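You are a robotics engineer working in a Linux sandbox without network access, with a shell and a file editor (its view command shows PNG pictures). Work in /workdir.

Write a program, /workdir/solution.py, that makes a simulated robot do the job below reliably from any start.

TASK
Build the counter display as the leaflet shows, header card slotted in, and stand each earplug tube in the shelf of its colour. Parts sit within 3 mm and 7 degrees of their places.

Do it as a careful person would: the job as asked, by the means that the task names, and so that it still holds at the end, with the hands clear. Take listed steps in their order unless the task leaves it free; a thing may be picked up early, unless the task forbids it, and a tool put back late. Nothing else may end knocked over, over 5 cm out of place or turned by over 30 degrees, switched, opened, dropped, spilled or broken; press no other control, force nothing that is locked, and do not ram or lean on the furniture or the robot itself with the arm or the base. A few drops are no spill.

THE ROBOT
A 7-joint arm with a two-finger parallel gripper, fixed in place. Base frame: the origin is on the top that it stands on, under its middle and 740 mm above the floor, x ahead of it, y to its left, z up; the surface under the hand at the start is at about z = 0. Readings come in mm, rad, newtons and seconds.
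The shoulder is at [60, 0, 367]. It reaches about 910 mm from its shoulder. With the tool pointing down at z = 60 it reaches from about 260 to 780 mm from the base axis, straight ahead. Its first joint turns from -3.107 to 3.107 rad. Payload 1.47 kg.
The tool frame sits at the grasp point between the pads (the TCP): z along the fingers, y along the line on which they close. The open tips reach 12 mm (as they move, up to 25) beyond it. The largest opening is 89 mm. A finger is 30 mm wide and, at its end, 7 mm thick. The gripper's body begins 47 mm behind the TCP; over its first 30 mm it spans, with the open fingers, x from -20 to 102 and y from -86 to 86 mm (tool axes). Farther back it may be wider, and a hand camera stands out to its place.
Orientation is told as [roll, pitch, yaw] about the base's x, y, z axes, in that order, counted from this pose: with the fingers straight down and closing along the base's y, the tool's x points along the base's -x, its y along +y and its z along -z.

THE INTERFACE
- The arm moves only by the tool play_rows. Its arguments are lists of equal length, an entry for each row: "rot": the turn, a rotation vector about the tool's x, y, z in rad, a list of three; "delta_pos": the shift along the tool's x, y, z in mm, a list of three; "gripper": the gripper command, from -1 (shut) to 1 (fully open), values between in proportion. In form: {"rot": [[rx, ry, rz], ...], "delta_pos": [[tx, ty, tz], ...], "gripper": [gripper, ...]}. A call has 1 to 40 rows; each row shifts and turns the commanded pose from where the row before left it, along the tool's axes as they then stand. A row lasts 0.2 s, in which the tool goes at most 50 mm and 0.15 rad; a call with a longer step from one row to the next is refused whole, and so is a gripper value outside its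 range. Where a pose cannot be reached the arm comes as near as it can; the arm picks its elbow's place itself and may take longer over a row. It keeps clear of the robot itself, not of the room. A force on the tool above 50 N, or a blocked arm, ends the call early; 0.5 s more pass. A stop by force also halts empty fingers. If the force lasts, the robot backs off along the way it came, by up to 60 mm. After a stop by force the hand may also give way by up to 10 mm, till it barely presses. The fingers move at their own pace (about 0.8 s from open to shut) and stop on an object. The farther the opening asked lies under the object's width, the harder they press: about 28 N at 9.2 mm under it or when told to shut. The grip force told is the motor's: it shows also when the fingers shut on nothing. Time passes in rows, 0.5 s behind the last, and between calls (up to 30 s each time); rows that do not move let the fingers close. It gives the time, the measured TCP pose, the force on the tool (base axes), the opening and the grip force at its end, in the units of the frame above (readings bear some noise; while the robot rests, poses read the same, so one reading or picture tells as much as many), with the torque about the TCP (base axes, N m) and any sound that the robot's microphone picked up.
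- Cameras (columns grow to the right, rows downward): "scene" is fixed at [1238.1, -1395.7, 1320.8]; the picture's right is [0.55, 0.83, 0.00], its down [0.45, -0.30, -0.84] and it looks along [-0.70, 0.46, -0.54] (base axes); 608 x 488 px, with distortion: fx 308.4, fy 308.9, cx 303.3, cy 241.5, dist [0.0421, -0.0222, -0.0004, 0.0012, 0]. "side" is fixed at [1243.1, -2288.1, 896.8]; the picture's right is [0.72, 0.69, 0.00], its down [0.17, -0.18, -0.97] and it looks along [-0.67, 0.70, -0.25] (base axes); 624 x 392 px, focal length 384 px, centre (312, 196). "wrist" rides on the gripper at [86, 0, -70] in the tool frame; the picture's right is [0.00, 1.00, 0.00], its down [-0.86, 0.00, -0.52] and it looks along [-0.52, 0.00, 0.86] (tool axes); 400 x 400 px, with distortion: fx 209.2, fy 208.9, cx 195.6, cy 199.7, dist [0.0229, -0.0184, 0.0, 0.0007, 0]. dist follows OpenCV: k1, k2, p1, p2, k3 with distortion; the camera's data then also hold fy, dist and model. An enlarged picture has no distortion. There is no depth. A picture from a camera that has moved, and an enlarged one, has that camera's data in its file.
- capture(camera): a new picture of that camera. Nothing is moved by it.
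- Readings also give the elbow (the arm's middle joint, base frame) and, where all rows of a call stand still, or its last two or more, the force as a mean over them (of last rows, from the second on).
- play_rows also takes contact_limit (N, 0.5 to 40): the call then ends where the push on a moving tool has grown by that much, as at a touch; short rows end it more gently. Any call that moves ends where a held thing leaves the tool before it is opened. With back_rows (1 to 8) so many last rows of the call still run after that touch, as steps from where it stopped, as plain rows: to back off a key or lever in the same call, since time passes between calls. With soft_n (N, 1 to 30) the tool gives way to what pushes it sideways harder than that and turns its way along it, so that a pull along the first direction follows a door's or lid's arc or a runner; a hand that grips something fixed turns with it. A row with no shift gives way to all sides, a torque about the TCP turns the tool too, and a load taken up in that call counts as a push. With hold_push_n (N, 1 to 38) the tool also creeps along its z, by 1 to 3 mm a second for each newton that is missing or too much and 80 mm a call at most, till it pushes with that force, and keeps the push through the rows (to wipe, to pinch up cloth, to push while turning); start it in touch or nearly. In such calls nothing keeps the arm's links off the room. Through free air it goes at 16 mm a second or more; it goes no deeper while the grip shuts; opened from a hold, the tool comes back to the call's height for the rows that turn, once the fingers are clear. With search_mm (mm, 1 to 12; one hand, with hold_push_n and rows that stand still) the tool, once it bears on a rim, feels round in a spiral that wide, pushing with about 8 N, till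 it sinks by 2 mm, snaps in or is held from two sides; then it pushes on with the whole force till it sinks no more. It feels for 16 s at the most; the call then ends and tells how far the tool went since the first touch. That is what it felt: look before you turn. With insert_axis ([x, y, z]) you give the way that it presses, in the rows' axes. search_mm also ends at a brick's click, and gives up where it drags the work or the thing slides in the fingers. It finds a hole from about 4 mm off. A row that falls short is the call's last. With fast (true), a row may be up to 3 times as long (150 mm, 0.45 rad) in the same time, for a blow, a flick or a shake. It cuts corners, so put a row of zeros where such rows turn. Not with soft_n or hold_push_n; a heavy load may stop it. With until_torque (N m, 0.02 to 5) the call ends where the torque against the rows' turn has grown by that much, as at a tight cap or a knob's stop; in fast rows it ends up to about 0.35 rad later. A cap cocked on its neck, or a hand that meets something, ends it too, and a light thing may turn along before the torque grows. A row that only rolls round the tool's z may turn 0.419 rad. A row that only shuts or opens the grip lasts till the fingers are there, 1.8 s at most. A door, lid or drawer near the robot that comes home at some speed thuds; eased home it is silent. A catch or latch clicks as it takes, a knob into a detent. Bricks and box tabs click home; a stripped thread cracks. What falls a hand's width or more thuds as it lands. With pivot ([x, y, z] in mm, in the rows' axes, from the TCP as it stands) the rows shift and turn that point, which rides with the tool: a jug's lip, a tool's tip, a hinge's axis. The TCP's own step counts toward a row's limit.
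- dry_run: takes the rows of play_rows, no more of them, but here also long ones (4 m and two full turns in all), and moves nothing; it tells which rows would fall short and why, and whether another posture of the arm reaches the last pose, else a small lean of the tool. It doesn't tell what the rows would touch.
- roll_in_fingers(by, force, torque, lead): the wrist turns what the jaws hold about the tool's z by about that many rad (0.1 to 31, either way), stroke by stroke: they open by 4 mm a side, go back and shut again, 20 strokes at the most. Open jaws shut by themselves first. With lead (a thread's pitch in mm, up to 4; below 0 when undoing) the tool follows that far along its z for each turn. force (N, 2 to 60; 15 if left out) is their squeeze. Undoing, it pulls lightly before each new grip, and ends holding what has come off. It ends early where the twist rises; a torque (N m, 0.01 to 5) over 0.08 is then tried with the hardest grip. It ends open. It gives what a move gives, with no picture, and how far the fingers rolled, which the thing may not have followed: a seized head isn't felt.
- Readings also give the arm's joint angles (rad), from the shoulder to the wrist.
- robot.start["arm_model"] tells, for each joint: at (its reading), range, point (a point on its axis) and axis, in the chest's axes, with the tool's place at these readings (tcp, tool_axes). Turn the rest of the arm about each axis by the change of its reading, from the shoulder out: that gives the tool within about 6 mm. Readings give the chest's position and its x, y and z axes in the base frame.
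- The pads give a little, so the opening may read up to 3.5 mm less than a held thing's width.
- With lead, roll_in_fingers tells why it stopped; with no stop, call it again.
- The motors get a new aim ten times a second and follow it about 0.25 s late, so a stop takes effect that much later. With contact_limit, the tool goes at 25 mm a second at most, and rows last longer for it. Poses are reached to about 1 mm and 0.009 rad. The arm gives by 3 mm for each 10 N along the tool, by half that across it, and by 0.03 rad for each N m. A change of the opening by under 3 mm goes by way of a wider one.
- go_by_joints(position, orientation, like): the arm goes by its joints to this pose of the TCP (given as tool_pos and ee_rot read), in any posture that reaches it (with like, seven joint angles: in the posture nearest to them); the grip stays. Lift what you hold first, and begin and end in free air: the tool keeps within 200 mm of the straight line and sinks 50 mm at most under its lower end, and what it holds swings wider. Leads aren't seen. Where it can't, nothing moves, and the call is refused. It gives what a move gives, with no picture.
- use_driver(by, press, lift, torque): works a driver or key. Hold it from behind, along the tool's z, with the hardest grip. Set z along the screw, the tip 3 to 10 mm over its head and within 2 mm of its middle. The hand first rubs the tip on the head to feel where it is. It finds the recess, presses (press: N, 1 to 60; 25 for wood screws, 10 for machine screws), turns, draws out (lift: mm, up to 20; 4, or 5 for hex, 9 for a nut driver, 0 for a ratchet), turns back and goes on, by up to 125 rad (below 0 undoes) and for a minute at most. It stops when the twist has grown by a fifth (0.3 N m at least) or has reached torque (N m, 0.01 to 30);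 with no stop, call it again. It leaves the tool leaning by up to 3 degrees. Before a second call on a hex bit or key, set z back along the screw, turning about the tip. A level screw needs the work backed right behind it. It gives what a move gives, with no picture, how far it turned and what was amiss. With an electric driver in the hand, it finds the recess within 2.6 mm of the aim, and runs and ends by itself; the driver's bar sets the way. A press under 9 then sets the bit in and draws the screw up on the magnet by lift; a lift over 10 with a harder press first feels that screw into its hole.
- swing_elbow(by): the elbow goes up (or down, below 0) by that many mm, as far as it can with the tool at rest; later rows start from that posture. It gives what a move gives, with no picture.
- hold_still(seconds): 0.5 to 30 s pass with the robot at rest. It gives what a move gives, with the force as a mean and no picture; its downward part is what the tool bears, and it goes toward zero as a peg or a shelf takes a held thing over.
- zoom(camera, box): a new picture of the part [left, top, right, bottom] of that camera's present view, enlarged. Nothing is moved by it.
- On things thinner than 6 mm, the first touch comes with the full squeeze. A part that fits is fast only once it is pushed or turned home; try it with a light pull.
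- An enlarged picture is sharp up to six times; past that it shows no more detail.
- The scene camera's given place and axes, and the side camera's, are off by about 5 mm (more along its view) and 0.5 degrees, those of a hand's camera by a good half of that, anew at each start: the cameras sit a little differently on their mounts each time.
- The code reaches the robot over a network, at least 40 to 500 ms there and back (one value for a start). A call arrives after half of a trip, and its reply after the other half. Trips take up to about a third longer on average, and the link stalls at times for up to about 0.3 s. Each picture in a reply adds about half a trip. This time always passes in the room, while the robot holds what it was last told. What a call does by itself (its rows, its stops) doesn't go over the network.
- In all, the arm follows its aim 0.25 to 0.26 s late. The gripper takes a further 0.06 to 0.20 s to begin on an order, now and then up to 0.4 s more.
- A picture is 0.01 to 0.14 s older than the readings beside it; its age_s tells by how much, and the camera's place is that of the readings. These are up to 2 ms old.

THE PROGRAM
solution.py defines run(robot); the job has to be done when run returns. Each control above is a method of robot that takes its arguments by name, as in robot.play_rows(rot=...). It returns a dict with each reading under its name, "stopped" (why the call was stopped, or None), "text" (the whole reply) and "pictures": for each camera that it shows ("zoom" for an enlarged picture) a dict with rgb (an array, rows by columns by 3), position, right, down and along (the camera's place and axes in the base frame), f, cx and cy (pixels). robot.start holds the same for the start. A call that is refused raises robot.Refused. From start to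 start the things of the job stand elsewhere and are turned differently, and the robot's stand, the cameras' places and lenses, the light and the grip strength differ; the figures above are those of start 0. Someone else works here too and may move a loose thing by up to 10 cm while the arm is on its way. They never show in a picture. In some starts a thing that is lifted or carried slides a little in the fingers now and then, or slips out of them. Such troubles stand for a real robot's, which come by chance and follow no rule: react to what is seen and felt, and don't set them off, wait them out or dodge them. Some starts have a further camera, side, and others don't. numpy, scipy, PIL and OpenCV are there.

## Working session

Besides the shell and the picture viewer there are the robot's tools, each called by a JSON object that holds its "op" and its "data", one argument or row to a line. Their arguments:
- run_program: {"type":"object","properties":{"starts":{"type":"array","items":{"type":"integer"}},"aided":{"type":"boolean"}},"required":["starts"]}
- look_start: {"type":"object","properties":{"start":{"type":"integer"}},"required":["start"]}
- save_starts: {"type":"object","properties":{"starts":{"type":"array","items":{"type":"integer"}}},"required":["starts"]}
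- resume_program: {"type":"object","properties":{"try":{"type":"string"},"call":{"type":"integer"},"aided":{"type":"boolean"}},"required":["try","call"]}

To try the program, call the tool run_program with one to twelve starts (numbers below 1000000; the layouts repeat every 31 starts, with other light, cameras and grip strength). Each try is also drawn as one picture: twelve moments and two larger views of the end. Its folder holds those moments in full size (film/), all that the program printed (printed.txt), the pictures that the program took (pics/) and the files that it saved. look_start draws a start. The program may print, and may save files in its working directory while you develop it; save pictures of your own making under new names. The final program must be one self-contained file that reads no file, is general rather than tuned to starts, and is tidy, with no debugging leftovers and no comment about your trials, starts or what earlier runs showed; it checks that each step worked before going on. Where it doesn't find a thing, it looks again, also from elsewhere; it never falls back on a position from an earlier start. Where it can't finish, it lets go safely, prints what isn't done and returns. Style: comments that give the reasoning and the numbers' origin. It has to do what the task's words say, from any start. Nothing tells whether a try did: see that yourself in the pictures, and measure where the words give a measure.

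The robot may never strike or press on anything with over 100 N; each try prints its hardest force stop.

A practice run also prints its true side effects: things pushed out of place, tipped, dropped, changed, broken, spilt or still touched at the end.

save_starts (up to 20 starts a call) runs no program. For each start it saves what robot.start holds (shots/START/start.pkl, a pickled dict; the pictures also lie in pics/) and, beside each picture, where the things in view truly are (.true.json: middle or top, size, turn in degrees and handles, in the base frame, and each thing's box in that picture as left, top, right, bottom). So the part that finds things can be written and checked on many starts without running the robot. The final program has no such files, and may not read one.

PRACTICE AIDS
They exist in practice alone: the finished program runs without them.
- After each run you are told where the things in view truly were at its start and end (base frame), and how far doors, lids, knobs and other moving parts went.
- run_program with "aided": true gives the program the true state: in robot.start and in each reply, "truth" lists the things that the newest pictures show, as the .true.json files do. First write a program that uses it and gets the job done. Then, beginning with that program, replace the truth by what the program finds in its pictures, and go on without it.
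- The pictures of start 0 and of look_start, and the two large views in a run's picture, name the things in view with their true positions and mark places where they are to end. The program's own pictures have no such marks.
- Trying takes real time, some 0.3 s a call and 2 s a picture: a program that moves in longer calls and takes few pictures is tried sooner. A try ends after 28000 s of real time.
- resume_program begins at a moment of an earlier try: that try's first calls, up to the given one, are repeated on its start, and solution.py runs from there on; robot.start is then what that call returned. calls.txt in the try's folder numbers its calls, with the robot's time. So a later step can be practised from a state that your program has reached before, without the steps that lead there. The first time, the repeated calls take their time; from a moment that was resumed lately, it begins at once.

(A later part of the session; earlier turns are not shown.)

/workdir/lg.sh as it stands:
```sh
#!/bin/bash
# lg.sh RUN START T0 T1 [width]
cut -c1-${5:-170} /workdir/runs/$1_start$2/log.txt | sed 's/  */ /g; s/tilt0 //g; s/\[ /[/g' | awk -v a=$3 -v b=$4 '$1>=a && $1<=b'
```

{"op": "run_program", "data": {
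  "starts": [125,127,129,130,131,135,138,142,143,144],
  "aided": true
}}

```text
start 125: the program ran to its end; ended at 4 s after 4 calls; force stops 0; side effects: none; picture: runs/021_start125/film.png
truly, at the start (base frame, mm): stepped side middle [220.0, 130.0, 76.0], turned 0.0 degrees; stepped side middle [300.0, 130.0, 76.0], turned 0.0 degrees; display shelf middle [695.0, 160.0, 19.0], turned 0.0 degrees; earplug tube middle [746.0, -67.0, 27.0], turned 117.0 degrees; display shelf middle [745.0, 227.0, 19.0], turned -12.0 degrees; earplug tube middle [344.0, 111.0, 38.0], turned -80.0 degrees; earplug tube middle [570.0, 245.0, 38.0], turned -97.0 degrees; earplug tube middle [602.0, 233.0, 38.0], turned 1.0 degrees; display shelf middle [843.0, 16.0, 8.0], turned 97.0 degrees; earplug tube middle [625.0, 118.0, 38.0], turned 132.0 degrees; earplug tube middle [424.0, 18.0, 38.0], turned -83.0 degrees; header card middle [260.0, 242.0, 51.0], turned 0.0 degrees; display plinth middle [470.0, 130.0, 19.0], turned 0.0 degrees; display board middle [470.0, 130.0, 12.0], turned 0.0 degrees
truly, at the end (base frame, mm): stepped side middle [220.0, 130.0, 76.0], turned 0.0 degrees; stepped side middle [300.0, 130.0, 76.0], turned 0.0 degrees; display shelf middle [695.0, 160.0, 19.0], turned 0.0 degrees; earplug tube middle [746.0, -67.0, 27.0], turned 117.0 degrees; earplug tube middle [183.0, 70.0, 38.0], turned 153.0 degrees; earplug tube middle [262.0, 192.0, 38.0], turned -116.0 degrees; display shelf middle [745.0, 227.0, 19.0], turned -12.0 degrees; earplug tube middle [344.0, 111.0, 38.0], turned -80.0 degrees; earplug tube middle [570.0, 245.0, 38.0], turned -97.0 degrees; earplug tube middle [602.0, 233.0, 38.0], turned 1.0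 degrees; display shelf middle [843.0, 16.0, 8.0], turned 97.0 degrees; earplug tube middle [625.0, 118.0, 38.0], turned 132.0 degrees; earplug tube middle [199.0, 306.0, 27.0], turned 2.0 degrees; earplug tube middle [424.0, 18.0, 38.0], turned -83.0 degrees; header card middle [260.0, 242.0, 51.0], turned 0.0 degrees; display plinth middle [470.0, 130.0, 19.0], turned 0.0 degrees
Stopped: a move by the joints was refused: it found no way there; nothing moved.
Not in place: everything

start 127: the program ran to its end; ended at 1188 s after 755 calls; force stops 0; side effects: none; picture: runs/021_start127/film.png
truly, at the start (base frame, mm): display shelf middle [854.0, 116.0, 13.0], turned -110.0 degrees; earplug tube middle [435.0, 12.0, 9.0], turned 7.0 degrees; display shelf middle [698.0, 243.0, 19.0], turned -23.0 degrees; display shelf middle [695.0, 140.0, 19.0], turned 0.0 degrees; earplug tube middle [778.0, 43.0, 38.0], turned -115.0 degrees; display plinth middle [470.0, 180.0, 19.0], turned 0.0 degrees; display board middle [470.0, 180.0, 12.0], turned 0.0 degrees
truly, at the end (base frame, mm): stepped side middle [396.0, 179.0, 81.0], turned 0.0 degrees; stepped side middle [546.0, 179.0, 81.0], turned 0.0 degrees; display shelf middle [470.0, 132.0, 47.0], turned -180.0 degrees; earplug tube middle [430.0, 131.0, 70.0], turned -162.0 degrees; earplug tube middle [510.0, 132.0, 70.0], turned 103.0 degrees; earplug tube middle [470.0, 132.0, 70.0], turned -27.0 degrees; display shelf middle [470.0, 170.0, 72.0], turned -180.0 degrees; earplug tube middle [511.0, 170.0, 95.0], turned 95.0 degrees; earplug tube middle [471.0, 170.0, 95.0], turned 3.0 degrees; earplug tube middle [430.0, 170.0, 95.0], turned 162.0 degrees; display shelf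 middle [471.0, 208.0, 97.0], turned 0.0 degrees; earplug tube middle [431.0, 207.0, 120.0], turned -77.0 degrees; earplug tube middle [471.0, 208.0, 120.0], turned -16.0 degrees; earplug tube middle [511.0, 208.0, 120.0], turned -99.0 degrees; header card middle [470.0, 236.0, 134.0], turned 0.0 degrees; display plinth middle [471.0, 179.0, 19.0], turned 0.0 degrees
The display is built and filled.

start 129: the program ran to its end; ended at 1484 s after 754 calls; force stops 0; side effects: none; picture: runs/021_start129/film.png
truly, at the start (base frame, mm): stepped side middle [247.0, 148.0, 76.0], turned -45.0 degrees; stepped side middle [304.0, 92.0, 76.0], turned -45.0 degrees; display shelf middle [605.0, -166.0, 19.0], turned -45.0 degrees; earplug tube middle [619.0, -40.0, 38.0], turned 8.0 degrees; earplug tube middle [225.0, 198.0, 38.0], turned 40.0 degrees; earplug tube middle [288.0, 39.0, 38.0], turned -145.0 degrees; display shelf middle [691.0, -258.0, 14.0], turned -135.0 degrees; earplug tube middle [275.0, -105.0, 27.0], turned -168.0 degrees; earplug tube middle [514.0, -342.0, 27.0], turned 105.0 degrees; earplug tube middle [325.0, 59.0, 38.0], turned -162.0 degrees; display shelf middle [555.0, -216.0, 19.0], turned -45.0 degrees; earplug tube middle [624.0, -388.0, 27.0], turned 50.0 degrees; earplug tube middle [373.0, 120.0, 38.0], turned -66.0 degrees; earplug tube middle [668.0, -134.0, 38.0], turned 18.0 degrees; header card middle [355.0, 199.0, 51.0], turned -45.0 degrees; display leaflet middle [592.0, 179.0, 133.0], turned -48.0 degrees
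truly, at the end (base frame, mm): stepped side middle [371.0, 24.0, 81.0], turned -45.0 degrees; stepped side middle [477.0, -82.0, 81.0], turned -45.0 degrees; display shelf middle [392.0, -62.0, 47.0], turned 135.0 degrees; earplug tube middle [363.0, -35.0, 70.0], turned 137.0 degrees; earplug tube middle [420.0, -91.0, 70.0], turned -34.0 degrees; earplug tube middle [392.0, -63.0, 70.0], turned -33.0 degrees; display shelf middle [418.0, -35.0, 72.0], turned 135.0 degrees; earplug tube middle [418.0, -36.0, 95.0], turned -92.0 degrees; earplug tube middle [390.0, -8.0, 95.0], turned 84.0 degrees; earplug tube middle [446.0, -64.0, 95.0], turned -99.0 degrees; display shelf middle [445.0, -8.0, 97.0], turned 135.0 degrees; earplug tube middle [446.0, -8.0, 120.0], turned 40.0 degrees; earplug tube middle [416.0, 19.0, 120.0], turned 33.0 degrees; earplug tube middle [473.0, -37.0, 120.0], turned -43.0 degrees; header card middle [464.0, 11.0, 134.0], turned -45.0 degrees; display plinth middle [424.0, -28.0, 19.0], turned -45.0 degrees
The display is built and filled.

start 130: the program ran to its end; ended at 1308 s after 769 calls; force stops 0; side effects: none; picture: runs/021_start130/film.png
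truly, at the start (base frame, mm): stepped side middle [280.0, -70.0, 76.0], turned -90.0 degrees; stepped side middle [280.0, -150.0, 76.0], turned -90.0 degrees; display shelf middle [310.0, -545.0, 19.0], turned -90.0 degrees; earplug tube middle [99.0, -668.0, 27.0], turned 104.0 degrees; earplug tube middle [345.0, -12.0, 38.0], turned 47.0 degrees; earplug tube middle [195.0, -199.0, 38.0], turned 138.0 degrees; display shelf middle [428.0, -331.0, 15.0], turned -90.0 degrees; earplug tube middle [236.0, -186.0, 38.0], turned -28.0 degrees; earplug tube middle [183.0, -710.0, 27.0], turned 91.0 degrees; earplug tube middle [331.0, -183.0, 38.0], turned 11.0 degrees; display shelf middle [242.0, -632.0, 19.0], turned 86.0 degrees; earplug tube middle [302.0, -674.0, 27.0], turned -110.0 degrees; earplug tube middle [262.0, -104.0, 38.0], turned 144.0 degrees; earplug tube middle [115.0, -608.0, 27.0], turned 84.0 degrees; header card middle [392.0, -110.0, 51.0], turned -90.0 degrees; display leaflet middle [556.0, -316.0, 133.0], turned -91.0 degrees
truly, at the end (base frame, mm): stepped side middle [278.0, -395.0, 81.0], turned -90.0 degrees; stepped side middle [277.0, -245.0, 81.0], turned -90.0 degrees; display shelf middle [231.0, -321.0, 47.0], turned -90.0 degrees; earplug tube middle [231.0, -361.0, 70.0], turned 122.0 degrees; earplug tube middle [231.0, -281.0, 70.0], turned -50.0 degrees; earplug tube middle [231.0, -321.0, 70.0], turned 81.0 degrees; display shelf middle [269.0, -320.0, 72.0], turned -90.0 degrees; earplug tube middle [268.0, -280.0, 95.0], turned -59.0 degrees; earplug tube middle [268.0, -360.0, 95.0], turned -25.0 degrees; earplug tube middle [269.0, -321.0, 95.0], turned -48.0 degrees; display shelf middle [307.0, -320.0, 97.0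], turned 90.0 degrees; earplug tube middle [307.0, -281.0, 120.0], turned -60.0 degrees; earplug tube middle [307.0, -361.0, 120.0], turned 58.0 degrees; earplug tube middle [306.0, -320.0, 120.0], turned 48.0 degrees; header card middle [335.0, -320.0, 134.0], turned -90.0 degrees; display plinth middle [278.0, -320.0, 19.0], turned -90.0 degrees
The display is built and filled.

start 131: the program ran to its end; ended at 1070 s after 634 calls; force stops 0; side effects: none; picture: runs/021_start131/film.png
truly, at the start (base frame, mm): stepped side middle [247.0, 148.0, 76.0], turned -45.0 degrees; stepped side middle [304.0, 92.0, 76.0], turned -45.0 degrees; display shelf middle [626.0, -190.0, 19.0], turned 138.0 degrees; earplug tube middle [649.0, -329.0, 9.0], turned -134.0 degrees; earplug tube middle [303.0, 39.0, 38.0], turned -116.0 degrees; earplug tube middle [283.0, -129.0, 27.0], turned -38.0 degrees; display shelf middle [724.0, -88.0, 16.0], turned 42.0 degrees; earplug tube middle [486.0, -327.0, 9.0], turned 138.0 degrees; earplug tube middle [439.0, -199.0, 38.0], turned 5.0 degrees; display shelf middle [555.0, -216.0, 19.0], turned -45.0 degrees; earplug tube middle [583.0, -21.0, 38.0], turned 49.0 degrees; earplug tube middle [263.0, -83.0, 27.0], turned -152.0 degrees; earplug tube middle [513.0, -373.0, 27.0], turned 159.0 degrees; header card middle [355.0, 199.0, 51.0], turned -45.0 degrees; display plinth middle [424.0, -28.0, 19.0], turned -45.0 degrees; display board middle [424.0, -28.0, 12.0], turned -45.0 degrees
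truly, at the end (base frame, mm): stepped side middle [371.0, 25.0, 81.0], turned -45.0 degrees; stepped side middle [477.0, -82.0, 81.0], turned -45.0 degrees; display shelf middle [391.0, -62.0, 47.0], turned 135.0 degrees; earplug tube middle [419.0, -90.0, 70.0], turned -41.0 degrees; earplug tube middle [391.0, -61.0, 70.0], turned 61.0 degrees; earplug tube middle [363.0, -34.0, 70.0], turned -44.0 degrees; display shelf middle [418.0, -35.0, 72.0], turned 135.0 degrees; earplug tube middle [389.0, -7.0, 95.0], turned 164.0 degrees; earplug tube middle [419.0, -35.0, 95.0], turned 49.0 degrees; earplug tube middle [445.0, -63.0, 95.0], turned -3.0 degrees; display shelf middle [444.0, -7.0, 97.0], turned -45.0 degrees; earplug tube middle [473.0, -36.0, 120.0], turned -140.0 degrees; earplug tube middle [416.0, 20.0, 120.0], turned 155.0 degrees; earplug tube middle [444.0, -8.0, 120.0], turned 115.0 degrees; header card middle [464.0, 12.0, 134.0], turned -45.0 degrees; display plinth middle [424.0, -28.0, 19.0], turned -45.0 degrees
The display is built and filled.

start 135: the program ran to its end; ended at 1260 s after 849 calls; force stops 0; side effects: none; picture: runs/021_start135/film.png
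truly, at the start (base frame, mm): stepped side middle [280.0, 130.0, 76.0], turned -90.0 degrees; stepped side middle [280.0, 50.0, 76.0], turned -90.0 degrees; display shelf middle [304.0, -365.0, 19.0], turned 96.0 degrees; earplug tube middle [301.0, -485.0, 27.0], turned -38.0 degrees; earplug tube middle [301.0, 197.0, 38.0], turned 15.0 degrees; earplug tube middle [251.0, 193.0, 38.0], turned -141.0 degrees; display shelf middle [380.0, -345.0, 19.0], turned -90.0 degrees; earplug tube middle [89.0, -476.0, 27.0], turned -93.0 degrees; earplug tube middle [233.0, -490.0, 9.0], turned 6.0 degrees; display shelf middle [240.0, -345.0, 19.0], turned -90.0 degrees; earplug tube middle [102.0, -454.0, 9.0], turned 90.0 degrees; earplug tube middle [446.0, -17.0, 18.0], turned -153.0 degrees; earplug tube middle [142.0, -394.0, 38.0], turned -92.0 degrees; header card middle [392.0, 90.0, 51.0], turned -90.0 degrees; display plinth middle [280.0, -120.0, 19.0], turned -90.0 degrees; display board middle [280.0, -120.0, 12.0], turned -90.0 degrees
truly, at the end (base frame, mm): stepped side middle [279.0, -44.0, 81.0], turned -90.0 degrees; stepped side middle [280.0, -194.0, 81.0], turned -90.0 degrees; display shelf middle [233.0, -120.0, 47.0], turned 91.0 degrees; earplug tube middle [233.0, -120.0, 70.0], turned -93.0 degrees; earplug tube middle [233.0, -160.0, 70.0], turned 80.0 degrees; earplug tube middle [232.0, -80.0, 70.0], turned -80.0 degrees; display shelf middle [272.0, -120.0, 72.0], turned 90.0 degrees; earplug tube middle [273.0, -119.0, 95.0], turned -114.0 degrees; earplug tube middle [272.0, -80.0, 95.0], turned 98.0 degrees; earplug tube middle [273.0, -160.0, 95.0], turned -31.0 degrees; display shelf middle [310.0, -119.0, 97.0], turned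 90.0 degrees; earplug tube middle [309.0, -119.0, 120.0], turned 33.0 degrees; earplug tube middle [310.0, -160.0, 120.0], turned -139.0 degrees; earplug tube middle [310.0, -79.0, 120.0], turned 140.0 degrees; header card middle [337.0, -119.0, 134.0], turned -90.0 degrees; display plinth middle [280.0, -120.0, 19.0], turned -90.0 degrees
The display is built and filled.

start 138: the program ran to its end; ended at 1336 s after 767 calls; force stops 0; side effects: none; picture: runs/021_start138/film.png
truly, at the start (base frame, mm): stepped side middle [247.0, 148.0, 76.0], turned -45.0 degrees; stepped side middle [304.0, 92.0, 76.0], turned -45.0 degrees; display shelf middle [605.0, -166.0, 19.0], turned -45.0 degrees; earplug tube middle [576.0, -211.0, 38.0], turned -146.0 degrees; earplug tube middle [386.0, 103.0, 38.0], turned -50.0 degrees; earplug tube middle [463.0, 167.0, 22.0], turned 141.0 degrees; display shelf middle [671.0, -138.0, 19.0], turned -49.0 degrees; earplug tube middle [277.0, 231.0, 38.0], turned -129.0 degrees; earplug tube middle [616.0, -374.0, 27.0], turned 98.0 degrees; earplug tube middle [232.0, -122.0, 27.0], turned 98.0 degrees; display shelf middle [517.0, -374.0, 8.0], turned 133.0 degrees; earplug tube middle [677.0, -300.0, 9.0], turned -145.0 degrees; earplug tube middle [570.0, -358.0, 38.0], turned 178.0 degrees; header card middle [355.0, 199.0, 51.0], turned -45.0 degrees; display plinth middle [424.0, -28.0, 19.0], turned -45.0 degrees; display board middle [424.0, -28.0, 12.0], turned -45.0 degrees
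truly, at the end (base frame, mm): stepped side middle [477.0, -82.0, 81.0], turned -45.0 degrees; stepped side middle [371.0, 25.0, 81.0], turned -45.0 degrees; display shelf middle [391.0, -61.0, 47.0], turned -45.0 degrees; earplug tube middle [391.0, -62.0, 70.0], turned -163.0 degrees; earplug tube middle [364.0, -33.0, 70.0], turned 19.0 degrees; earplug tube middle [420.0, -90.0, 70.0], turned 160.0 degrees; display shelf middle [419.0, -35.0, 72.0], turned -45.0 degrees; earplug tube middle [390.0, -7.0, 95.0], turned 88.0 degrees; earplug tube middle [446.0, -64.0, 95.0], turned -9.0 degrees; earplug tube middle [419.0, -35.0, 95.0], turned -147.0 degrees; display shelf middle [445.0, -8.0, 97.0], turned 135.0 degrees; earplug tube middle [473.0, -37.0, 120.0], turned 49.0 degrees; earplug tube middle [417.0, 19.0, 120.0], turned -70.0 degrees; earplug tube middle [445.0, -9.0, 120.0], turned 23.0 degrees; header card middle [464.0, 11.0, 134.0], turned -45.0 degrees; display plinth middle [424.0, -28.0, 19.0], turned -45.0 degrees
The display is built and filled.

start 142: the program ran to its end; ended at 841 s after 511 calls; force stops 0; side effects: none; picture: runs/021_start142/film.png
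truly, at the start (base frame, mm): stepped side middle [70.0, 280.0, 76.0], turned 0.0 degrees; stepped side middle [150.0, 280.0, 76.0], turned 0.0 degrees; display shelf middle [545.0, 310.0, 19.0], turned 0.0 degrees; earplug tube middle [687.0, 284.0, 27.0], turned -30.0 degrees; earplug tube middle [42.0, 361.0, 38.0], turned -167.0 degrees; display shelf middle [450.0, 406.0, 19.0], turned -4.0 degrees; earplug tube middle [193.0, 324.0, 38.0], turned -89.0 degrees; earplug tube middle [546.0, 112.0, 9.0], turned -26.0 degrees; earplug tube middle [682.0, 185.0, 27.0], turned -72.0 degrees; display shelf middle [545.0, 240.0, 19.0], turned 0.0 degrees; earplug tube middle [580.0, 64.0, 9.0], turned -163.0 degrees; earplug tube middle [186.0, 252.0, 38.0], turned 58.0 degrees; earplug tube middle [709.0, 139.0, 27.0], turned -140.0 degrees; header card middle [110.0, 392.0, 51.0], turned 0.0 degrees; display leaflet middle [339.0, 550.0, 133.0], turned 0.0 degrees; display plinth middle [320.0, 280.0, 19.0], turned 0.0 degrees
truly, at the end (base frame, mm): stepped side middle [246.0, 279.0, 81.0], turned 0.0 degrees; stepped side middle [396.0, 279.0, 81.0], turned 0.0 degrees; display shelf middle [321.0, 232.0, 47.0], turned 180.0 degrees; earplug tube middle [321.0, 231.0, 70.0], turned -141.0 degrees; earplug tube middle [281.0, 232.0, 70.0], turned -46.0 degrees; earplug tube middle [361.0, 231.0, 70.0], turned -12.0 degrees; display shelf middle [321.0, 270.0, 72.0], turned 180.0 degrees; earplug tube middle [361.0, 269.0, 95.0], turned 27.0 degrees; earplug tube middle [320.0, 269.0, 95.0], turned -176.0 degrees; earplug tube middle [281.0, 269.0, 95.0], turned -142.0 degrees; display shelf middle [321.0, 308.0, 97.0], turned 0.0 degrees; earplug tube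 middle [361.0, 307.0, 120.0], turned -19.0 degrees; earplug tube middle [281.0, 307.0, 120.0], turned 143.0 degrees; earplug tube middle [321.0, 307.0, 120.0], turned -79.0 degrees; header card middle [321.0, 335.0, 134.0], turned 0.0 degrees; display plinth middle [321.0, 279.0, 19.0], turned 0.0 degrees
The display is built and filled.

start 143: the program ran to its end; ended at 1133 s after 602 calls; force stops 0; side effects: none; picture: runs/021_start143/film.png
truly, at the start (base frame, mm): stepped side middle [280.0, 50.0, 76.0], turned -90.0 degrees; display shelf middle [310.0, -345.0, 19.0], turned -90.0 degrees; earplug tube middle [207.0, -501.0, 27.0], turned -140.0 degrees; display shelf middle [361.0, -405.0, 19.0], turned -93.0 degrees; earplug tube middle [419.0, -410.0, 38.0], turned 44.0 degrees; earplug tube middle [442.0, -357.0, 27.0], turned 78.0 degrees; display shelf middle [110.0, -473.0, 8.0], turned 99.0 degrees; earplug tube middle [170.0, -377.0, 38.0], turned -90.0 degrees; earplug tube middle [392.0, -123.0, 38.0], turned 167.0 degrees; header card middle [392.0, 90.0, 51.0], turned -90.0 degrees; display plinth middle [280.0, -120.0, 19.0], turned -90.0 degrees; display board middle [280.0, -120.0, 12.0], turned -90.0 degrees; display leaflet middle [551.0, -79.0, 133.0], turned -88.0 degrees
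truly, at the end (base frame, mm): stepped side middle [457.0, -272.0, 9.0], turned 0.0 degrees; stepped side middle [281.0, -200.0, 81.0], turned -90.0 degrees; display shelf middle [310.0, -345.0, 19.0], turned -90.0 degrees; earplug tube middle [207.0, -501.0, 27.0], turned -140.0 degrees; earplug tube middle [254.0, 84.0, 38.0], turned 142.0 degrees; display shelf middle [361.0, -405.0, 19.0], turned -93.0 degrees; earplug tube middle [334.0, 94.0, 38.0], turned -65.0 degrees; earplug tube middle [419.0, -410.0, 38.0], turned 44.0 degrees; earplug tube middle [448.0, -378.0, 9.0], turned 14.0 degrees; display shelf middle [110.0, -473.0, 8.0], turned 99.0 degrees; earplug tube middle [170.0, -377.0, 38.0], turned -90.0 degrees; earplug tube middle [220.0, 185.0, 38.0], turned -8.0 degrees; earplug tube middle [392.0, -123.0, 38.0], turned 167.0 degrees; header card middle [392.0, 90.0, 51.0], turned -90.0 degrees; display plinth middle [281.0, -117.0, 22.0], turned -90.0 degrees; display board middle [280.0, -120.0, 12.0], turned -90.0 degrees
Stopped: there is no way to grasp the wood side.
Not in place: wood side, red shelf, green shelf, blue shelf, header card, blue tube, blue tube, blue tube, green tube, green tube, green tube, red tube, red tube, red tube

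start 144: the program ran to its end; ended at 2 s after 3 calls; force stops 0; side effects: none; picture: runs/021_start144/film.png
truly, at the start (base frame, mm): stepped side middle [280.0, 130.0, 76.0], turned -90.0 degrees; stepped side middle [280.0, 50.0, 76.0], turned -90.0 degrees; display shelf middle [310.0, -345.0, 19.0], turned -90.0 degrees; earplug tube middle [404.0, -270.0, 38.0], turned 138.0 degrees; earplug tube middle [272.0, 16.0, 38.0], turned -85.0 degrees; earplug tube middle [391.0, -121.0, 38.0], turned -149.0 degrees; display shelf middle [225.0, -473.0, 14.0], turned -177.0 degrees; earplug tube middle [363.0, 187.0, 38.0], turned 171.0 degrees; earplug tube middle [409.0, -425.0, 38.0], turned 50.0 degrees; display shelf middle [240.0, -345.0, 19.0], turned -90.0 degrees; earplug tube middle [453.0, -400.0, 27.0], turned -165.0 degrees; earplug tube middle [417.0, -335.0, 38.0], turned -33.0 degrees; header card middle [392.0, 90.0, 51.0], turned -90.0 degrees; display leaflet middle [555.0, -126.0, 133.0], turned -90.0 degrees; display plinth middle [280.0, -120.0, 19.0], turned -90.0 degrees; display board middle [280.0, -120.0, 12.0], turned -90.0 degrees
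truly, at the end (base frame, mm): stepped side middle [280.0, 130.0, 76.0], turned -90.0 degrees; stepped side middle [280.0, 50.0, 76.0], turned -90.0 degrees; display shelf middle [310.0, -345.0, 19.0], turned -90.0 degrees; earplug tube middle [404.0, -270.0, 38.0], turned 138.0 degrees; earplug tube middle [272.0, 16.0, 38.0], turned -85.0 degrees; earplug tube middle [391.0, -121.0, 38.0], turned -149.0 degrees; display shelf middle [225.0, -473.0, 14.0], turned -177.0 degrees; earplug tube middle [363.0, 187.0, 38.0], turned 171.0 degrees; earplug tube middle [409.0, -425.0, 38.0], turned 50.0 degrees; display shelf middle [240.0, -345.0, 19.0], turned -90.0 degrees; earplug tube middle [453.0, -400.0, 27.0], turned -165.0 degrees; earplug tube middle [417.0, -335.0, 38.0], turned -33.0 degrees; header card middle [392.0, 90.0, 51.0], turned -90.0 degrees; display leaflet middle [555.0, -126.0, 133.0], turned -90.0 degrees; display plinth middle [280.0, -120.0, 19.0], turned -90.0 degrees; display board middle [280.0, -120.0, 12.0], turned -90.0 degrees
Stopped: a move by the joints was refused: it found no way there; nothing moved.
Not in place: everything
```

```bash
cd /workdir; cat runs/021_start125/log.txt runs/021_start144/log.txt | cut -c1-220; cat runs/021_start125/calls.txt; ./lg.sh 021 143 100 800 170 | grep -v -e plausible -e LOCATE | head -60
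```

```text
     4    REFUSED go_by_joints it found no way ther [-1.09, -0.87, 0.78, 2.22, 0.53, 1.41, 1.75] [-0.52, -0.91, 0.53, 2.39, 0.37, 1.23, 1.15] [425.   4. 439.] [392.  65. 455.]
     4 !!!! Stopped: a move by the joints was refused: it found no way there; nothing moved.
     4 !!!! Not in place: everything
     4 cpu 0 calls 3 pics 0
     2    REFUSED go_by_joints it found no way ther [-1.69, -0.87, 1.06, 2.04, 0.73, 1.61, 2.34] [-1.09, -0.89, 0.8, 2.22, 0.55, 1.42, 1.76] [458. -60. 400.] [425.  13. 438.]
     2 !!!! Stopped: a move by the joints was refused: it found no way there; nothing moved.
     2 !!!! Not in place: everything
     2 cpu 0 calls 2 pics 0
1 1.1 s play_rows
2 2.3 s play_rows
3 3.9 s go_by_joints
 127 close wood side #17 0.39/1503 [-169.7 -0.1 9.4] yaw-0 [err [-0.2 -0. -1.6] tilt 0/0]
 149 close wood side #20 0.41/1497 [-249.8 0. 9.5] yaw-0 [err [-0.1 0. -1.5] tilt 0/0]
 167 close header card #23 0.31/1396 [-210.3 112.3 11. ] yaw-0 [err [-0.5 0.1 -0. ] tilt 0/0]
 167 PICK wood side [-169.7 -0.1 9.4] yaw-0 tool [-170. 17.2 89.9] tilt0v yaw-90 cost 0.5 open 18 call 95
 183 picked 4.6
 183 PUT wood side final [75.1 0.3 16.1] yaw0 tool [75.1 16.5 97.1] tilt0v yaw-90 
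 197 inhand #24 0.46/185 used [0. 0. 0.] 0.0 op 4.6 [err [0.1 -0.1 -1.4] tilt 0/0]
 202 home -2.1 [-0.7 -0.7 -2.1]
 213 sits wood side True #26 0.32/706 1.4 [err [-0.6 0.3 0.1] tilt 0/0] plinth [-0.5 0.3 0.1]
 213 PICK wood side [-249.8 0. 9.5] yaw-0 tool [-250. 17.3 90. ] tilt0v yaw-90 cost 0.6 open 18 call 121
 235 picked 4.8
 235 PUT wood side final [-75.5 0.2 16.1] yaw0 tool [-75.5 19.1 97.2] tilt0v yaw-90 
 250 inhand #27 0.41/210 used [-75.8 -0.5 -9.6] 74.9 op 4.8 [err [0. 13.4 -40.1] tilt 75/0]
 250 PUT wood side spot [126.1 151.5 73.7] tilt75 yaw30 tool [154.1 102. 145.3] tilt0v yaw-60 
 257 inhand #28 0.31/240 used [27.9 0.5 10.8] 14.3 op 4.7 [err [4.6 -8.1 -35.9] tilt 60/1]
 257 PUT wood side spot [150. 81.4 67.6] tilt61 yaw-180 tool [150. 110.4 149.9] tilt0v yaw90 
 264 inhand #29 0.31/235 used [3.7 0.2 29.6] 2.3 op 4.7 [err [0.5 11.7 -63. ] tilt 58/0]
 264 PUT wood side spot [162.6 88.1 66.3] tilt58 yaw-150 tool [149.9 109.9 178.2] tilt0v yaw120 
 270 inhand #30 0.37/225 used [-7.3 -0.1 12.4] 3.6 op 4.7 [err [-2.8 5.5 -79.3] tilt 62/0]
 270 PUT wood side spot [150. 79.6 68.3] tilt62 yaw-180 tool [149.9 112.2 192.6] tilt0v yaw90 
 275 inhand #31 0.28/240 used [49.7 -0.7 1. ] 23.9 op 4.7 [err [-0.7 38.1 -60.1] tilt 38/0]
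 275 PUT wood side final [-75.5 0.2 16.1] yaw0 tool [-76.2 90.7 104.5] tilt38v yaw-90 
 289 inhand #32 0.22/240 used [0. 0. 0.] 0.0 op 4.7 [err [1.1 -67.1 -23.9] tilt 0/38]
 293 push z -0.6 F [1.3, 0.3, 10.3]
 296 home 18.0 [0.1 2. 17.4]
 299 PUT wood side final [-75.5 0.2 16.1] yaw0 tool [-76.2 90.7 104.5] tilt38v yaw-90 MISS1
 301 inhand #34 0.33/240 used [-47.7 0.4 7.6] 18.6 op 4.9 [err [-0.1 -54.7 -62.7] tilt 19/39]
 301 PUT wood side spot [161.4 90.3 65.2] tilt57 yaw-150 tool [146.3 116.9 198.1] tilt0v yaw120 MISS1
 316 inhand #35 0.30/240 used [0. 0. 0.] 0.0 op 4.9 [err [-2.1 3.3 -82.7] tilt 57/1]
 346 REFUSED go_by_joints it found no way ther [-1.84, -0.61, -0.07, 2.74, 0.44, 1.2, -2.1] [-1.36, -0.89, 0.0, 2.83, 0.2, 1.5, -2.58] [66. -259. 281.] [139. -14
 407 close wood side #46 0.36/2138 [131.8 115.3 15. ] tilt84v yaw90 [err [-0.5 -0.2 -0.4] tilt 96/97]
 429 close blue tube #49 0.66/472 [257.2 -109.7 33.1] tilt1 yaw-44 [err [0.1 0.4 -1.4] tilt 1/0]
 444 close green tube #52 0.54/511 [254.6 167. 9. ] tilt90 yaw-148 [err [-0.2 -0. -0. ] tilt 90/90]
 444 !!!! Trying again: there is no way to grasp the wood side.
 472 REFUSED go_by_joints it found no way ther [-2.01, -0.75, -0.08, 2.82, 0.38, 1.32, -2.2] [-1.47, -0.91, -0.04, 2.85, 0.26, 1.42, -2.36] [43. -214. 281.] [134
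 472 REFUSED go_by_joints it found no way ther [-2.01, -0.75, -0.08, 2.82, 0.38, 1.32, -2.2] [-1.42, -0.85, -0.04, 2.83, 0.26, 1.38, -2.32] [43. -214. 281.] [145
 472 REFUSED go_by_joints it found no way ther [-2.01, -0.75, -0.08, 2.82, 0.38, 1.32, -2.2] [-1.38, -0.79, -0.04, 2.8, 0.27, 1.33, -2.28] [43. -214. 281.] [154.
 472 REFUSED go_by_joints it found no way ther [-2.01, -0.75, -0.08, 2.82, 0.38, 1.32, -2.2] [-1.39, -0.83, -0.04, 2.83, 0.3, 1.32, -2.11] [43. -214. 281.] [155.
 472 REFUSED go_by_joints it found no way ther [-2.01, -0.75, -0.08, 2.82, 0.38, 1.32, -2.2] [-1.51, -0.75, -0.05, 2.8, 0.33, 1.27, -2.06] [43. -214. 281.] [138.
 472 REFUSED go_by_joints it found no way ther [-2.01, -0.75, -0.08, 2.82, 0.38, 1.32, -2.2] [-1.46, -0.78, -0.05, 2.81, 0.28, 1.27, -1.86] [43. -214. 281.] [138
 472 REFUSED go_by_joints it found no way ther [-2.01, -0.75, -0.08, 2.82, 0.38, 1.32, -2.2] [-1.42, -0.78, -0.05, 2.81, 0.27, 1.26, -1.68] [43. -214. 281.] [145
 472 REFUSED go_by_joints it found no way ther [-2.01, -0.75, -0.08, 2.82, 0.38, 1.32, -2.2] [-1.4, -0.72, -0.05, 2.76, 0.25, 1.28, -1.65] [43. -214. 281.] [144.
 472 REFUSED go_by_joints it found no way ther [-2.01, -0.75, -0.08, 2.82, 0.38, 1.32, -2.2] [-1.39, -0.68, -0.05, 2.73, 0.25, 1.27, -1.65] [43. -214. 281.] [145
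 472 REFUSED go_by_joints it found no way ther [-2.01, -0.75, -0.08, 2.82, 0.38, 1.32, -2.2] [-1.38, -0.62, -0.05, 2.67, 0.22, 1.31, -1.63] [43. -214. 281.] [145
 527 close wood side #62 0.35/2135 [131.9 115.3 15.5] tilt84v yaw91 [err [-0.4 -0.2 -0.6] tilt 96/97]
 548 close blue tube #65 0.57/471 [256.9 -109.9 34.5] yaw31 [err [-0.2 0.2 -0. ] tilt 0/0]
 548 !!!! Trying again: there is no way to grasp the wood side.
 636 close wood side #76 0.36/2144 [132. 115.2 15.4] tilt84v yaw85 [err [-0.4 -0.2 -0.1] tilt 96/97]
 636 !!!! Trying again: there is no way to grasp the wood side.
 661 REFUSED go_by_joints it found no way ther [-1.85, -0.61, -0.07, 2.74, 0.44, 1.2, -2.11] [-1.36, -0.89, 0.0, 2.83, 0.2, 1.5, -2.58] [65. -259. 281.] [139. -1
 722 close wood side #87 0.35/2138 [131.9 115.1 15.2] tilt85v yaw86 [err [-0.5 -0.3 0.2] tilt 95/97]
 744 close blue tube #90 0.55/469 [256.8 -109.9 34.5] yaw-62 [err [-0.3 0.2 -0. ] tilt 0/0]
 759 close green tube #93 0.54/511 [254.7 166.9 9. ] tilt90 yaw-148 [err [-0.1 -0.1 -0. ] tilt 90/90]
 759 !!!! Trying again: there is no way to grasp the wood side.
 788 REFUSED go_by_joints it found no way ther [-2.0, -0.74, -0.08, 2.82, 0.38, 1.32, -2.2] [-1.47, -0.91, -0.04, 2.84, 0.25, 1.42, -2.36] [44. -214. 281.] [134.
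 788 REFUSED go_by_joints it found no way ther [-2.0, -0.74, -0.08, 2.82, 0.38, 1.32, -2.2] [-1.42, -0.85, -0.04, 2.82, 0.26, 1.38, -2.31] [44. -214. 281.] [145.
 788 REFUSED go_by_joints it found no way ther [-2.0, -0.74, -0.08, 2.82, 0.38, 1.32, -2.2] [-1.38, -0.79, -0.04, 2.8, 0.27, 1.34, -2.28] [44. -214. 281.] [154. 
 788 REFUSED go_by_joints it found no way ther [-2.0, -0.74, -0.08, 2.82, 0.38, 1.32, -2.2] [-1.39, -0.83, -0.04, 2.82, 0.29, 1.32, -2.11] [44. -214. 281.] [155.
 788 REFUSED go_by_joints it found no way ther [-2.0, -0.74, -0.08, 2.82, 0.38, 1.32, -2.2] [-1.51, -0.75, -0.05, 2.8, 0.33, 1.27, -2.06] [44. -214. 281.] [138. 
 788 REFUSED go_by_joints it found no way ther [-2.0, -0.74, -0.08, 2.82, 0.38, 1.32, -2.2] [-1.46, -0.78, -0.05, 2.8, 0.28, 1.27, -1.86] [44. -214. 281.] [138. 
```

```bash
cd /workdir && wc -l src/*.py && cat build.sh && cat src/a_head.py src/b_arm.py
```

```text
   101 src/a_head.py
   182 src/b_arm.py
    71 src/c_boxes.py
   211 src/d_vision.py
   123 src/d_wedges.py
   161 src/e_parts.py
   183 src/f_find.py
   357 src/g_plan.py
   235 src/h_work.py
   225 src/i_build.py
    80 src/j_run.py
    43 src/t1.py
    54 src/t2.py
    40 src/t3.py
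    38 src/t4.py
    17 src/t5.py
   119 src/z_dev.py
  2240 total
#!/bin/bash
# build.sh [dev]
cd /workdir; cat src/[a-s]_*.py > solution.py
[ "$1" = dev ] && cat src/z_dev.py >> solution.py
python3 -m py_compile solution.py && python3 -m pyflakes solution.py 2>/dev/null; wc -l solution.py
"""Builds the counter display and fills it with the earplug tubes."""
import collections
import functools
import itertools

import cv2
import numpy as np
from numpy.linalg import inv
from scipy import ndimage
from scipy.spatial.transform import Rotation

# ---------------------------------------------------------------------------
# Geometry helpers.  Lengths are mm, angles rad; a pose is a 4 x 4 matrix.
# ---------------------------------------------------------------------------
EX, EY, EZ = np.eye(3)
TOOL_DOWN = np.diag([-1.0, 1.0, -1.0])  # the tool's axes at roll = pitch = yaw = 0


def turn(vector):
    return Rotation.from_rotvec(vector).as_matrix()


def turn_of(matrix):
    return Rotation.from_matrix(matrix[..., :3, :3]).as_rotvec()


def turning(start, end):
    """The shortest turn from one direction to another."""
    axis = np.cross(start, end)
    return turn(unit(axis) * np.arctan2(np.linalg.norm(axis), start @ end))


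def pose(place=(0, 0, 0), axes=np.eye(3)):
    T = np.eye(4)
    T[:3, :3], T[:3, 3] = axes, place
    return T


def apply(T, points):
    return np.asarray(points, float) @ T[:3, :3].T + T[:3, 3]


def placed(poses, points):
    """The points under each of the poses."""
    return points @ poses[:, :3, :3].transpose(0, 2, 1) + poses[:, None, :3, 3]


def moved(poses, shifts, turns, pivots):
    """The poses, or copies of one pose, each turned about its pivot and then shifted."""
    motions = np.tile(np.eye(4), (len(turns), 1, 1))
    motions[:, :3, :3] = turn(turns)
    motions[:, :3, 3] = shifts + pivots - (motions[:, :3, :3] @ np.asarray(pivots, float)[..., None])[..., 0]
    return motions @ poses


def shifted(T, by):
    return pose(T[:3, 3] + by, T[:3, :3])


def raised(poses, by):
    return pose((0, 0, by)) @ poses


def unit(v):
    return v / np.maximum(np.linalg.norm(v, axis=-1, keepdims=True), 1e-9)


def gap(A, B):
    """Distance and angle between two poses."""
    return np.linalg.norm(A[:3, 3] - B[:3, 3]), np.linalg.norm(turn_of(inv(A) @ B))


def between(A, B, share):
    return pose(A[:3, 3] + share * (B[:3, 3] - A[:3, 3]), A[:3, :3] @ turn(share * turn_of(inv(A) @ B)))


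def level(x, y, yaw, z=0.0):
    return pose((x, y, z), turn(EZ * yaw))


def grid(*axes):
    return np.stack(np.meshgrid(*axes, indexing="ij"), -1)


def tool_axes(heading, tilt=0.0, roll=0.0):
    """Fingers down with the camera's side towards `heading`; tilt > 0 raises the camera's side."""
    return turn(EZ * (heading + np.pi)) @ turn(EY * tilt) @ turn(EX * roll) @ TOOL_DOWN


class Failed(Exception):
    """A step did not work; the caller may try it in another way."""


class NoWay(Failed):
    """The hand can't get to a pose; it has touched nothing."""


class Dropped(Failed):
    """The held thing has left the fingers."""


# ---------------------------------------------------------------------------
# The arm
# ---------------------------------------------------------------------------
FULL_OPENING = 89.0
STRETCH = np.array([0.7] * 6 + [1.6])  # the most that each joint turns in one move by the joints
MAST = (-107.0, 170.0)                 # a pole on the robot's plate
WITHOUT_SWING = [0, 1, 3, 4, 5, 6]     # all joints but the one that swings the elbow sideways


def tip_reach(opening):
    """How far the tips stand beyond the TCP: they swing on 55 mm links, from 12 mm to 25 mm."""
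    return np.sqrt(55.0 ** 2 - (opening / 2 - 9.0) ** 2) - 30.0


class Kinematics:
    """The arm's model from robot.start, for many poses at once."""

    def __init__(self, start):
        model, chest = start["arm_model"], np.array(start["chest position"], float)
        self.zero, self.limits = np.array(model["at"]), np.array(model["range"])
        self.points, self.axes = np.array(model["point"]) + chest, unit(np.array(model["axis"]))
        self.tool = pose(np.array(model["tcp"]) + chest,
                         Rotation.from_matrix(np.array(model["tool_axes"]).T).as_matrix())

    def forward(self, q):
        """Tool poses, and each joint's point and axis, for rows of joint angles."""
        R, t = np.tile(np.eye(3), (len(q), 1, 1)), np.zeros((len(q), 3))
        points, axes = [], []
        for i in range(7):
            points.append(R @ self.points[i] + t)
            axes.append(R @ self.axes[i])
            R = R @ turn(np.outer(q[:, i] - self.zero[i], self.axes[i]))
            t = points[-1] - R @ self.points[i]
        T = np.tile(np.eye(4), (len(q), 1, 1))
        T[:, :3, :3], T[:, :3, 3] = R, t
        return T @ self.tool, np.stack(points, 1), np.stack(axes, 1)

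    def inverse(self, T):
        """Joint angles with the elbow up, and whether they reach the poses.

        Joint 3 stays at zero, unless the elbow has to swing because joint 7 is at the end of its range."""
        T = np.reshape(T, (-1, 4, 4))
        wrist = T[:, :3, 3] - 247 * T[:, :3, 2]  # joint 6 lies 247 mm behind the TCP
        bearing = np.arctan2(wrist[:, 1], wrist[:, 0] - self.points[0, 0])
        q = np.tile([0, 0.2, 0, 1.9, 0, 1.0, 0], (len(T), 1))
        q[:, 0] = bearing
        q[:, 6] = bearing - np.arctan2(-T[:, 1, 1], -T[:, 0, 1]) - 1.5 * np.pi
        reached = self.solve(T, q, np.arange(len(T)), WITHOUT_SWING)
        # Where joint 5 has gone half round, the wrist is better bent the other way.
        other = q * [1, 1, 1, 1, 1, -1, 1] - np.outer(np.sign(q[:, 4]), [0, 0, 0, 0, np.pi, 0, np.pi])
        better = self.solve(T, other, np.flatnonzero(np.abs(q[:, 4]) > 1.7), WITHOUT_SWING)
        better &= np.abs(other[:, 4]) < np.abs(q[:, 4])
        q[better], reached[better] = other[better], True
        q[:, 6] = (q[:, 6] + np.pi) % (2 * np.pi) - np.pi
        end = self.limits[6, 1] - 0.1
        beyond = np.flatnonzero(reached & (np.abs(q[:, 6]) > end))
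        q[:, 6] = np.clip(q[:, 6], -end, end)
        reached[beyond] = self.solve(T, q, beyond, [0, 1, 2, 3, 4, 5])[beyond]
        return q, reached & (np.abs(q[:, 2]) < 1.0)

    def strain(self, q):
        """What postures cost in which little is left to correct with, or which the arm may refuse.

        Such are a stretched, folded or swung elbow, a wrist turned far round, and a link near the mast."""
        joints = self.forward(q)[1][:, 1:, :2]
        mast = np.linalg.norm(np.linspace(joints[:, :-1], joints[:, 1:], 6) - MAST, axis=-1).min((0, 2))
        return np.maximum(0, [(0.9 - q[:, 3]) / 2, 1.5 * (q[:, 3] - 3.0), 1.5 * np.abs(q[:, 2]),
                              np.abs(q[:, 4]) - 1.5, (np.abs(q[:, 6]) - 2.7) / 2, (140 - mast) / 10]).sum(0)

    def solve(self, T, q, rows, free):
        """Damped Newton steps on the given rows and joints of q; 300 mm count as 1 rad."""
        reached = np.zeros(len(T), bool)
        for _ in range(30):
            if not len(rows):
                break
            F, points, axes = self.forward(q[rows])
            miss = np.hstack([(T[rows] - F)[:, :3, 3] / 300,
                              turn_of(T[rows, :3, :3] @ F[:, :3, :3].transpose(0, 2, 1))])
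            J = np.concatenate([np.cross(axes, F[:, None, :3, 3] - points) / 300, axes], 2)[:, free]
            step = np.linalg.solve(J @ J.transpose(0, 2, 1) + 2e-4 * np.eye(6), J @ miss[..., None])[..., 0]
            q[np.ix_(rows, free)] += step * np.minimum(1, 0.5 / (np.abs(step).max(1, keepdims=True) + 1e-9))
            q[:, :6] = np.clip(q[:, :6], self.limits[:6, 0] + 0.02, self.limits[:6, 1] - 0.02)
            reached[rows] = np.linalg.norm(miss, axis=1) < 1e-3
            rows = rows[~reached[rows]]
        return reached


class Arm:
    """Moves the tool to poses in the base frame and keeps the newest readings."""

    def __init__(self, robot):
        self.robot, self.reply = robot, robot.start
        self.kinematics = Kinematics(robot.start)
        self.grip = 1.0
        self.holding = None   # the width of the thing in the fingers
        self.aim = self.tool  # the commanded pose, from which rows count

    @property
    def tool(self):
        return pose(self.reply["tool_pos"], Rotation.from_euler("xyz", self.reply["ee_rot"]).as_matrix() @ TOOL_DOWN)

    @property
    def joints(self):
        return np.array(self.reply["joint angles"], float)

    @property
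    def opening(self):
        return self.reply["opening"]

    @property
    def force(self):
        return np.array(self.reply["force"], float)

    def play(self, poses, rest=0, **options):
        """Runs one row for each pose, then `rest` rows that stand still; tells why it stopped early."""
        poses = list(poses) or [self.aim]
        poses += poses[-1:] * rest
        for first in range(0, len(poses), 40):
            part = poses[first:first + 40]
            steps = [inv(A) @ B for A, B in zip([self.aim] + part, part)]
            self.reply = self.robot.play_rows(rot=[turn_of(S).tolist() for S in steps],
                                              delta_pos=[S[:3, 3].tolist() for S in steps],
                                              gripper=[self.grip] * len(steps), **options)
            stopped = self.reply["stopped"]
            far, turned = gap(part[-1], self.tool)
            self.aim = part[-1]
            if stopped or far > 6 or turned > 0.04 or "hold_push_n" in options:
                self.aim = self.tool
            self.check_hold()
            if stopped:
                return stopped
        return None

    def steps(self, waypoints, step=40.0):
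        """Rows along straight lines, within the 50 mm and 0.15 rad that a row may take."""
        rows, here = [], self.aim
        for there in waypoints:
            far, turned = gap(here, there)
            count = max(1, int(np.ceil(max(far / step, turned / 0.13))))
            rows += [between(here, there, (i + 1) / count) for i in range(count)]
            here = there
        return rows

    def move(self, *waypoints, step=40.0, rest=0, **options):
        return self.play(self.steps(waypoints, step), rest, **options)

    def jump(self, target, like):
        """Goes by the joints: this lands more exactly than rows and undoes any drift of the elbow."""
        like = np.clip(like, *self.kinematics.limits.T)
        try:
            self.reply = self.robot.go_by_joints(
                position=target[:3, 3].tolist(), like=like.tolist(),
                orientation=Rotation.from_matrix(target[:3, :3] @ TOOL_DOWN).as_euler("xyz").tolist())
        except self.robot.Refused as refusal:
            raise NoWay(f"a move by the joints was refused: {refusal}")
        stopped = self.reply["stopped"]
        self.aim = self.tool if stopped else target
        self.check_hold()
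        self.check_arrival(stopped, target)

    def glide(self, *waypoints):
        """Goes along straight lines through free air."""
        self.check_arrival(self.move(*waypoints), waypoints[-1])

    def check_arrival(self, stopped, target):
        if stopped:  # up, away from whatever was met
            self.move(raised(self.aim, 100), contact_limit=10)
            raise Failed(f"a move was stopped: {stopped}")
        if gap(self.tool, target)[0] > 6:
            raise NoWay("the arm fell short of a pose")

    def check_hold(self):
        if self.holding and self.opening < 0.4 * self.holding:
            self.holding = None
            raise Dropped("it slipped out of the fingers")

    def open_to(self, opening):
        self.holding = None
        self.grip = float(np.clip(2 * opening / FULL_OPENING - 1, -1, 1))
        self.play([self.aim], rest=2)
```

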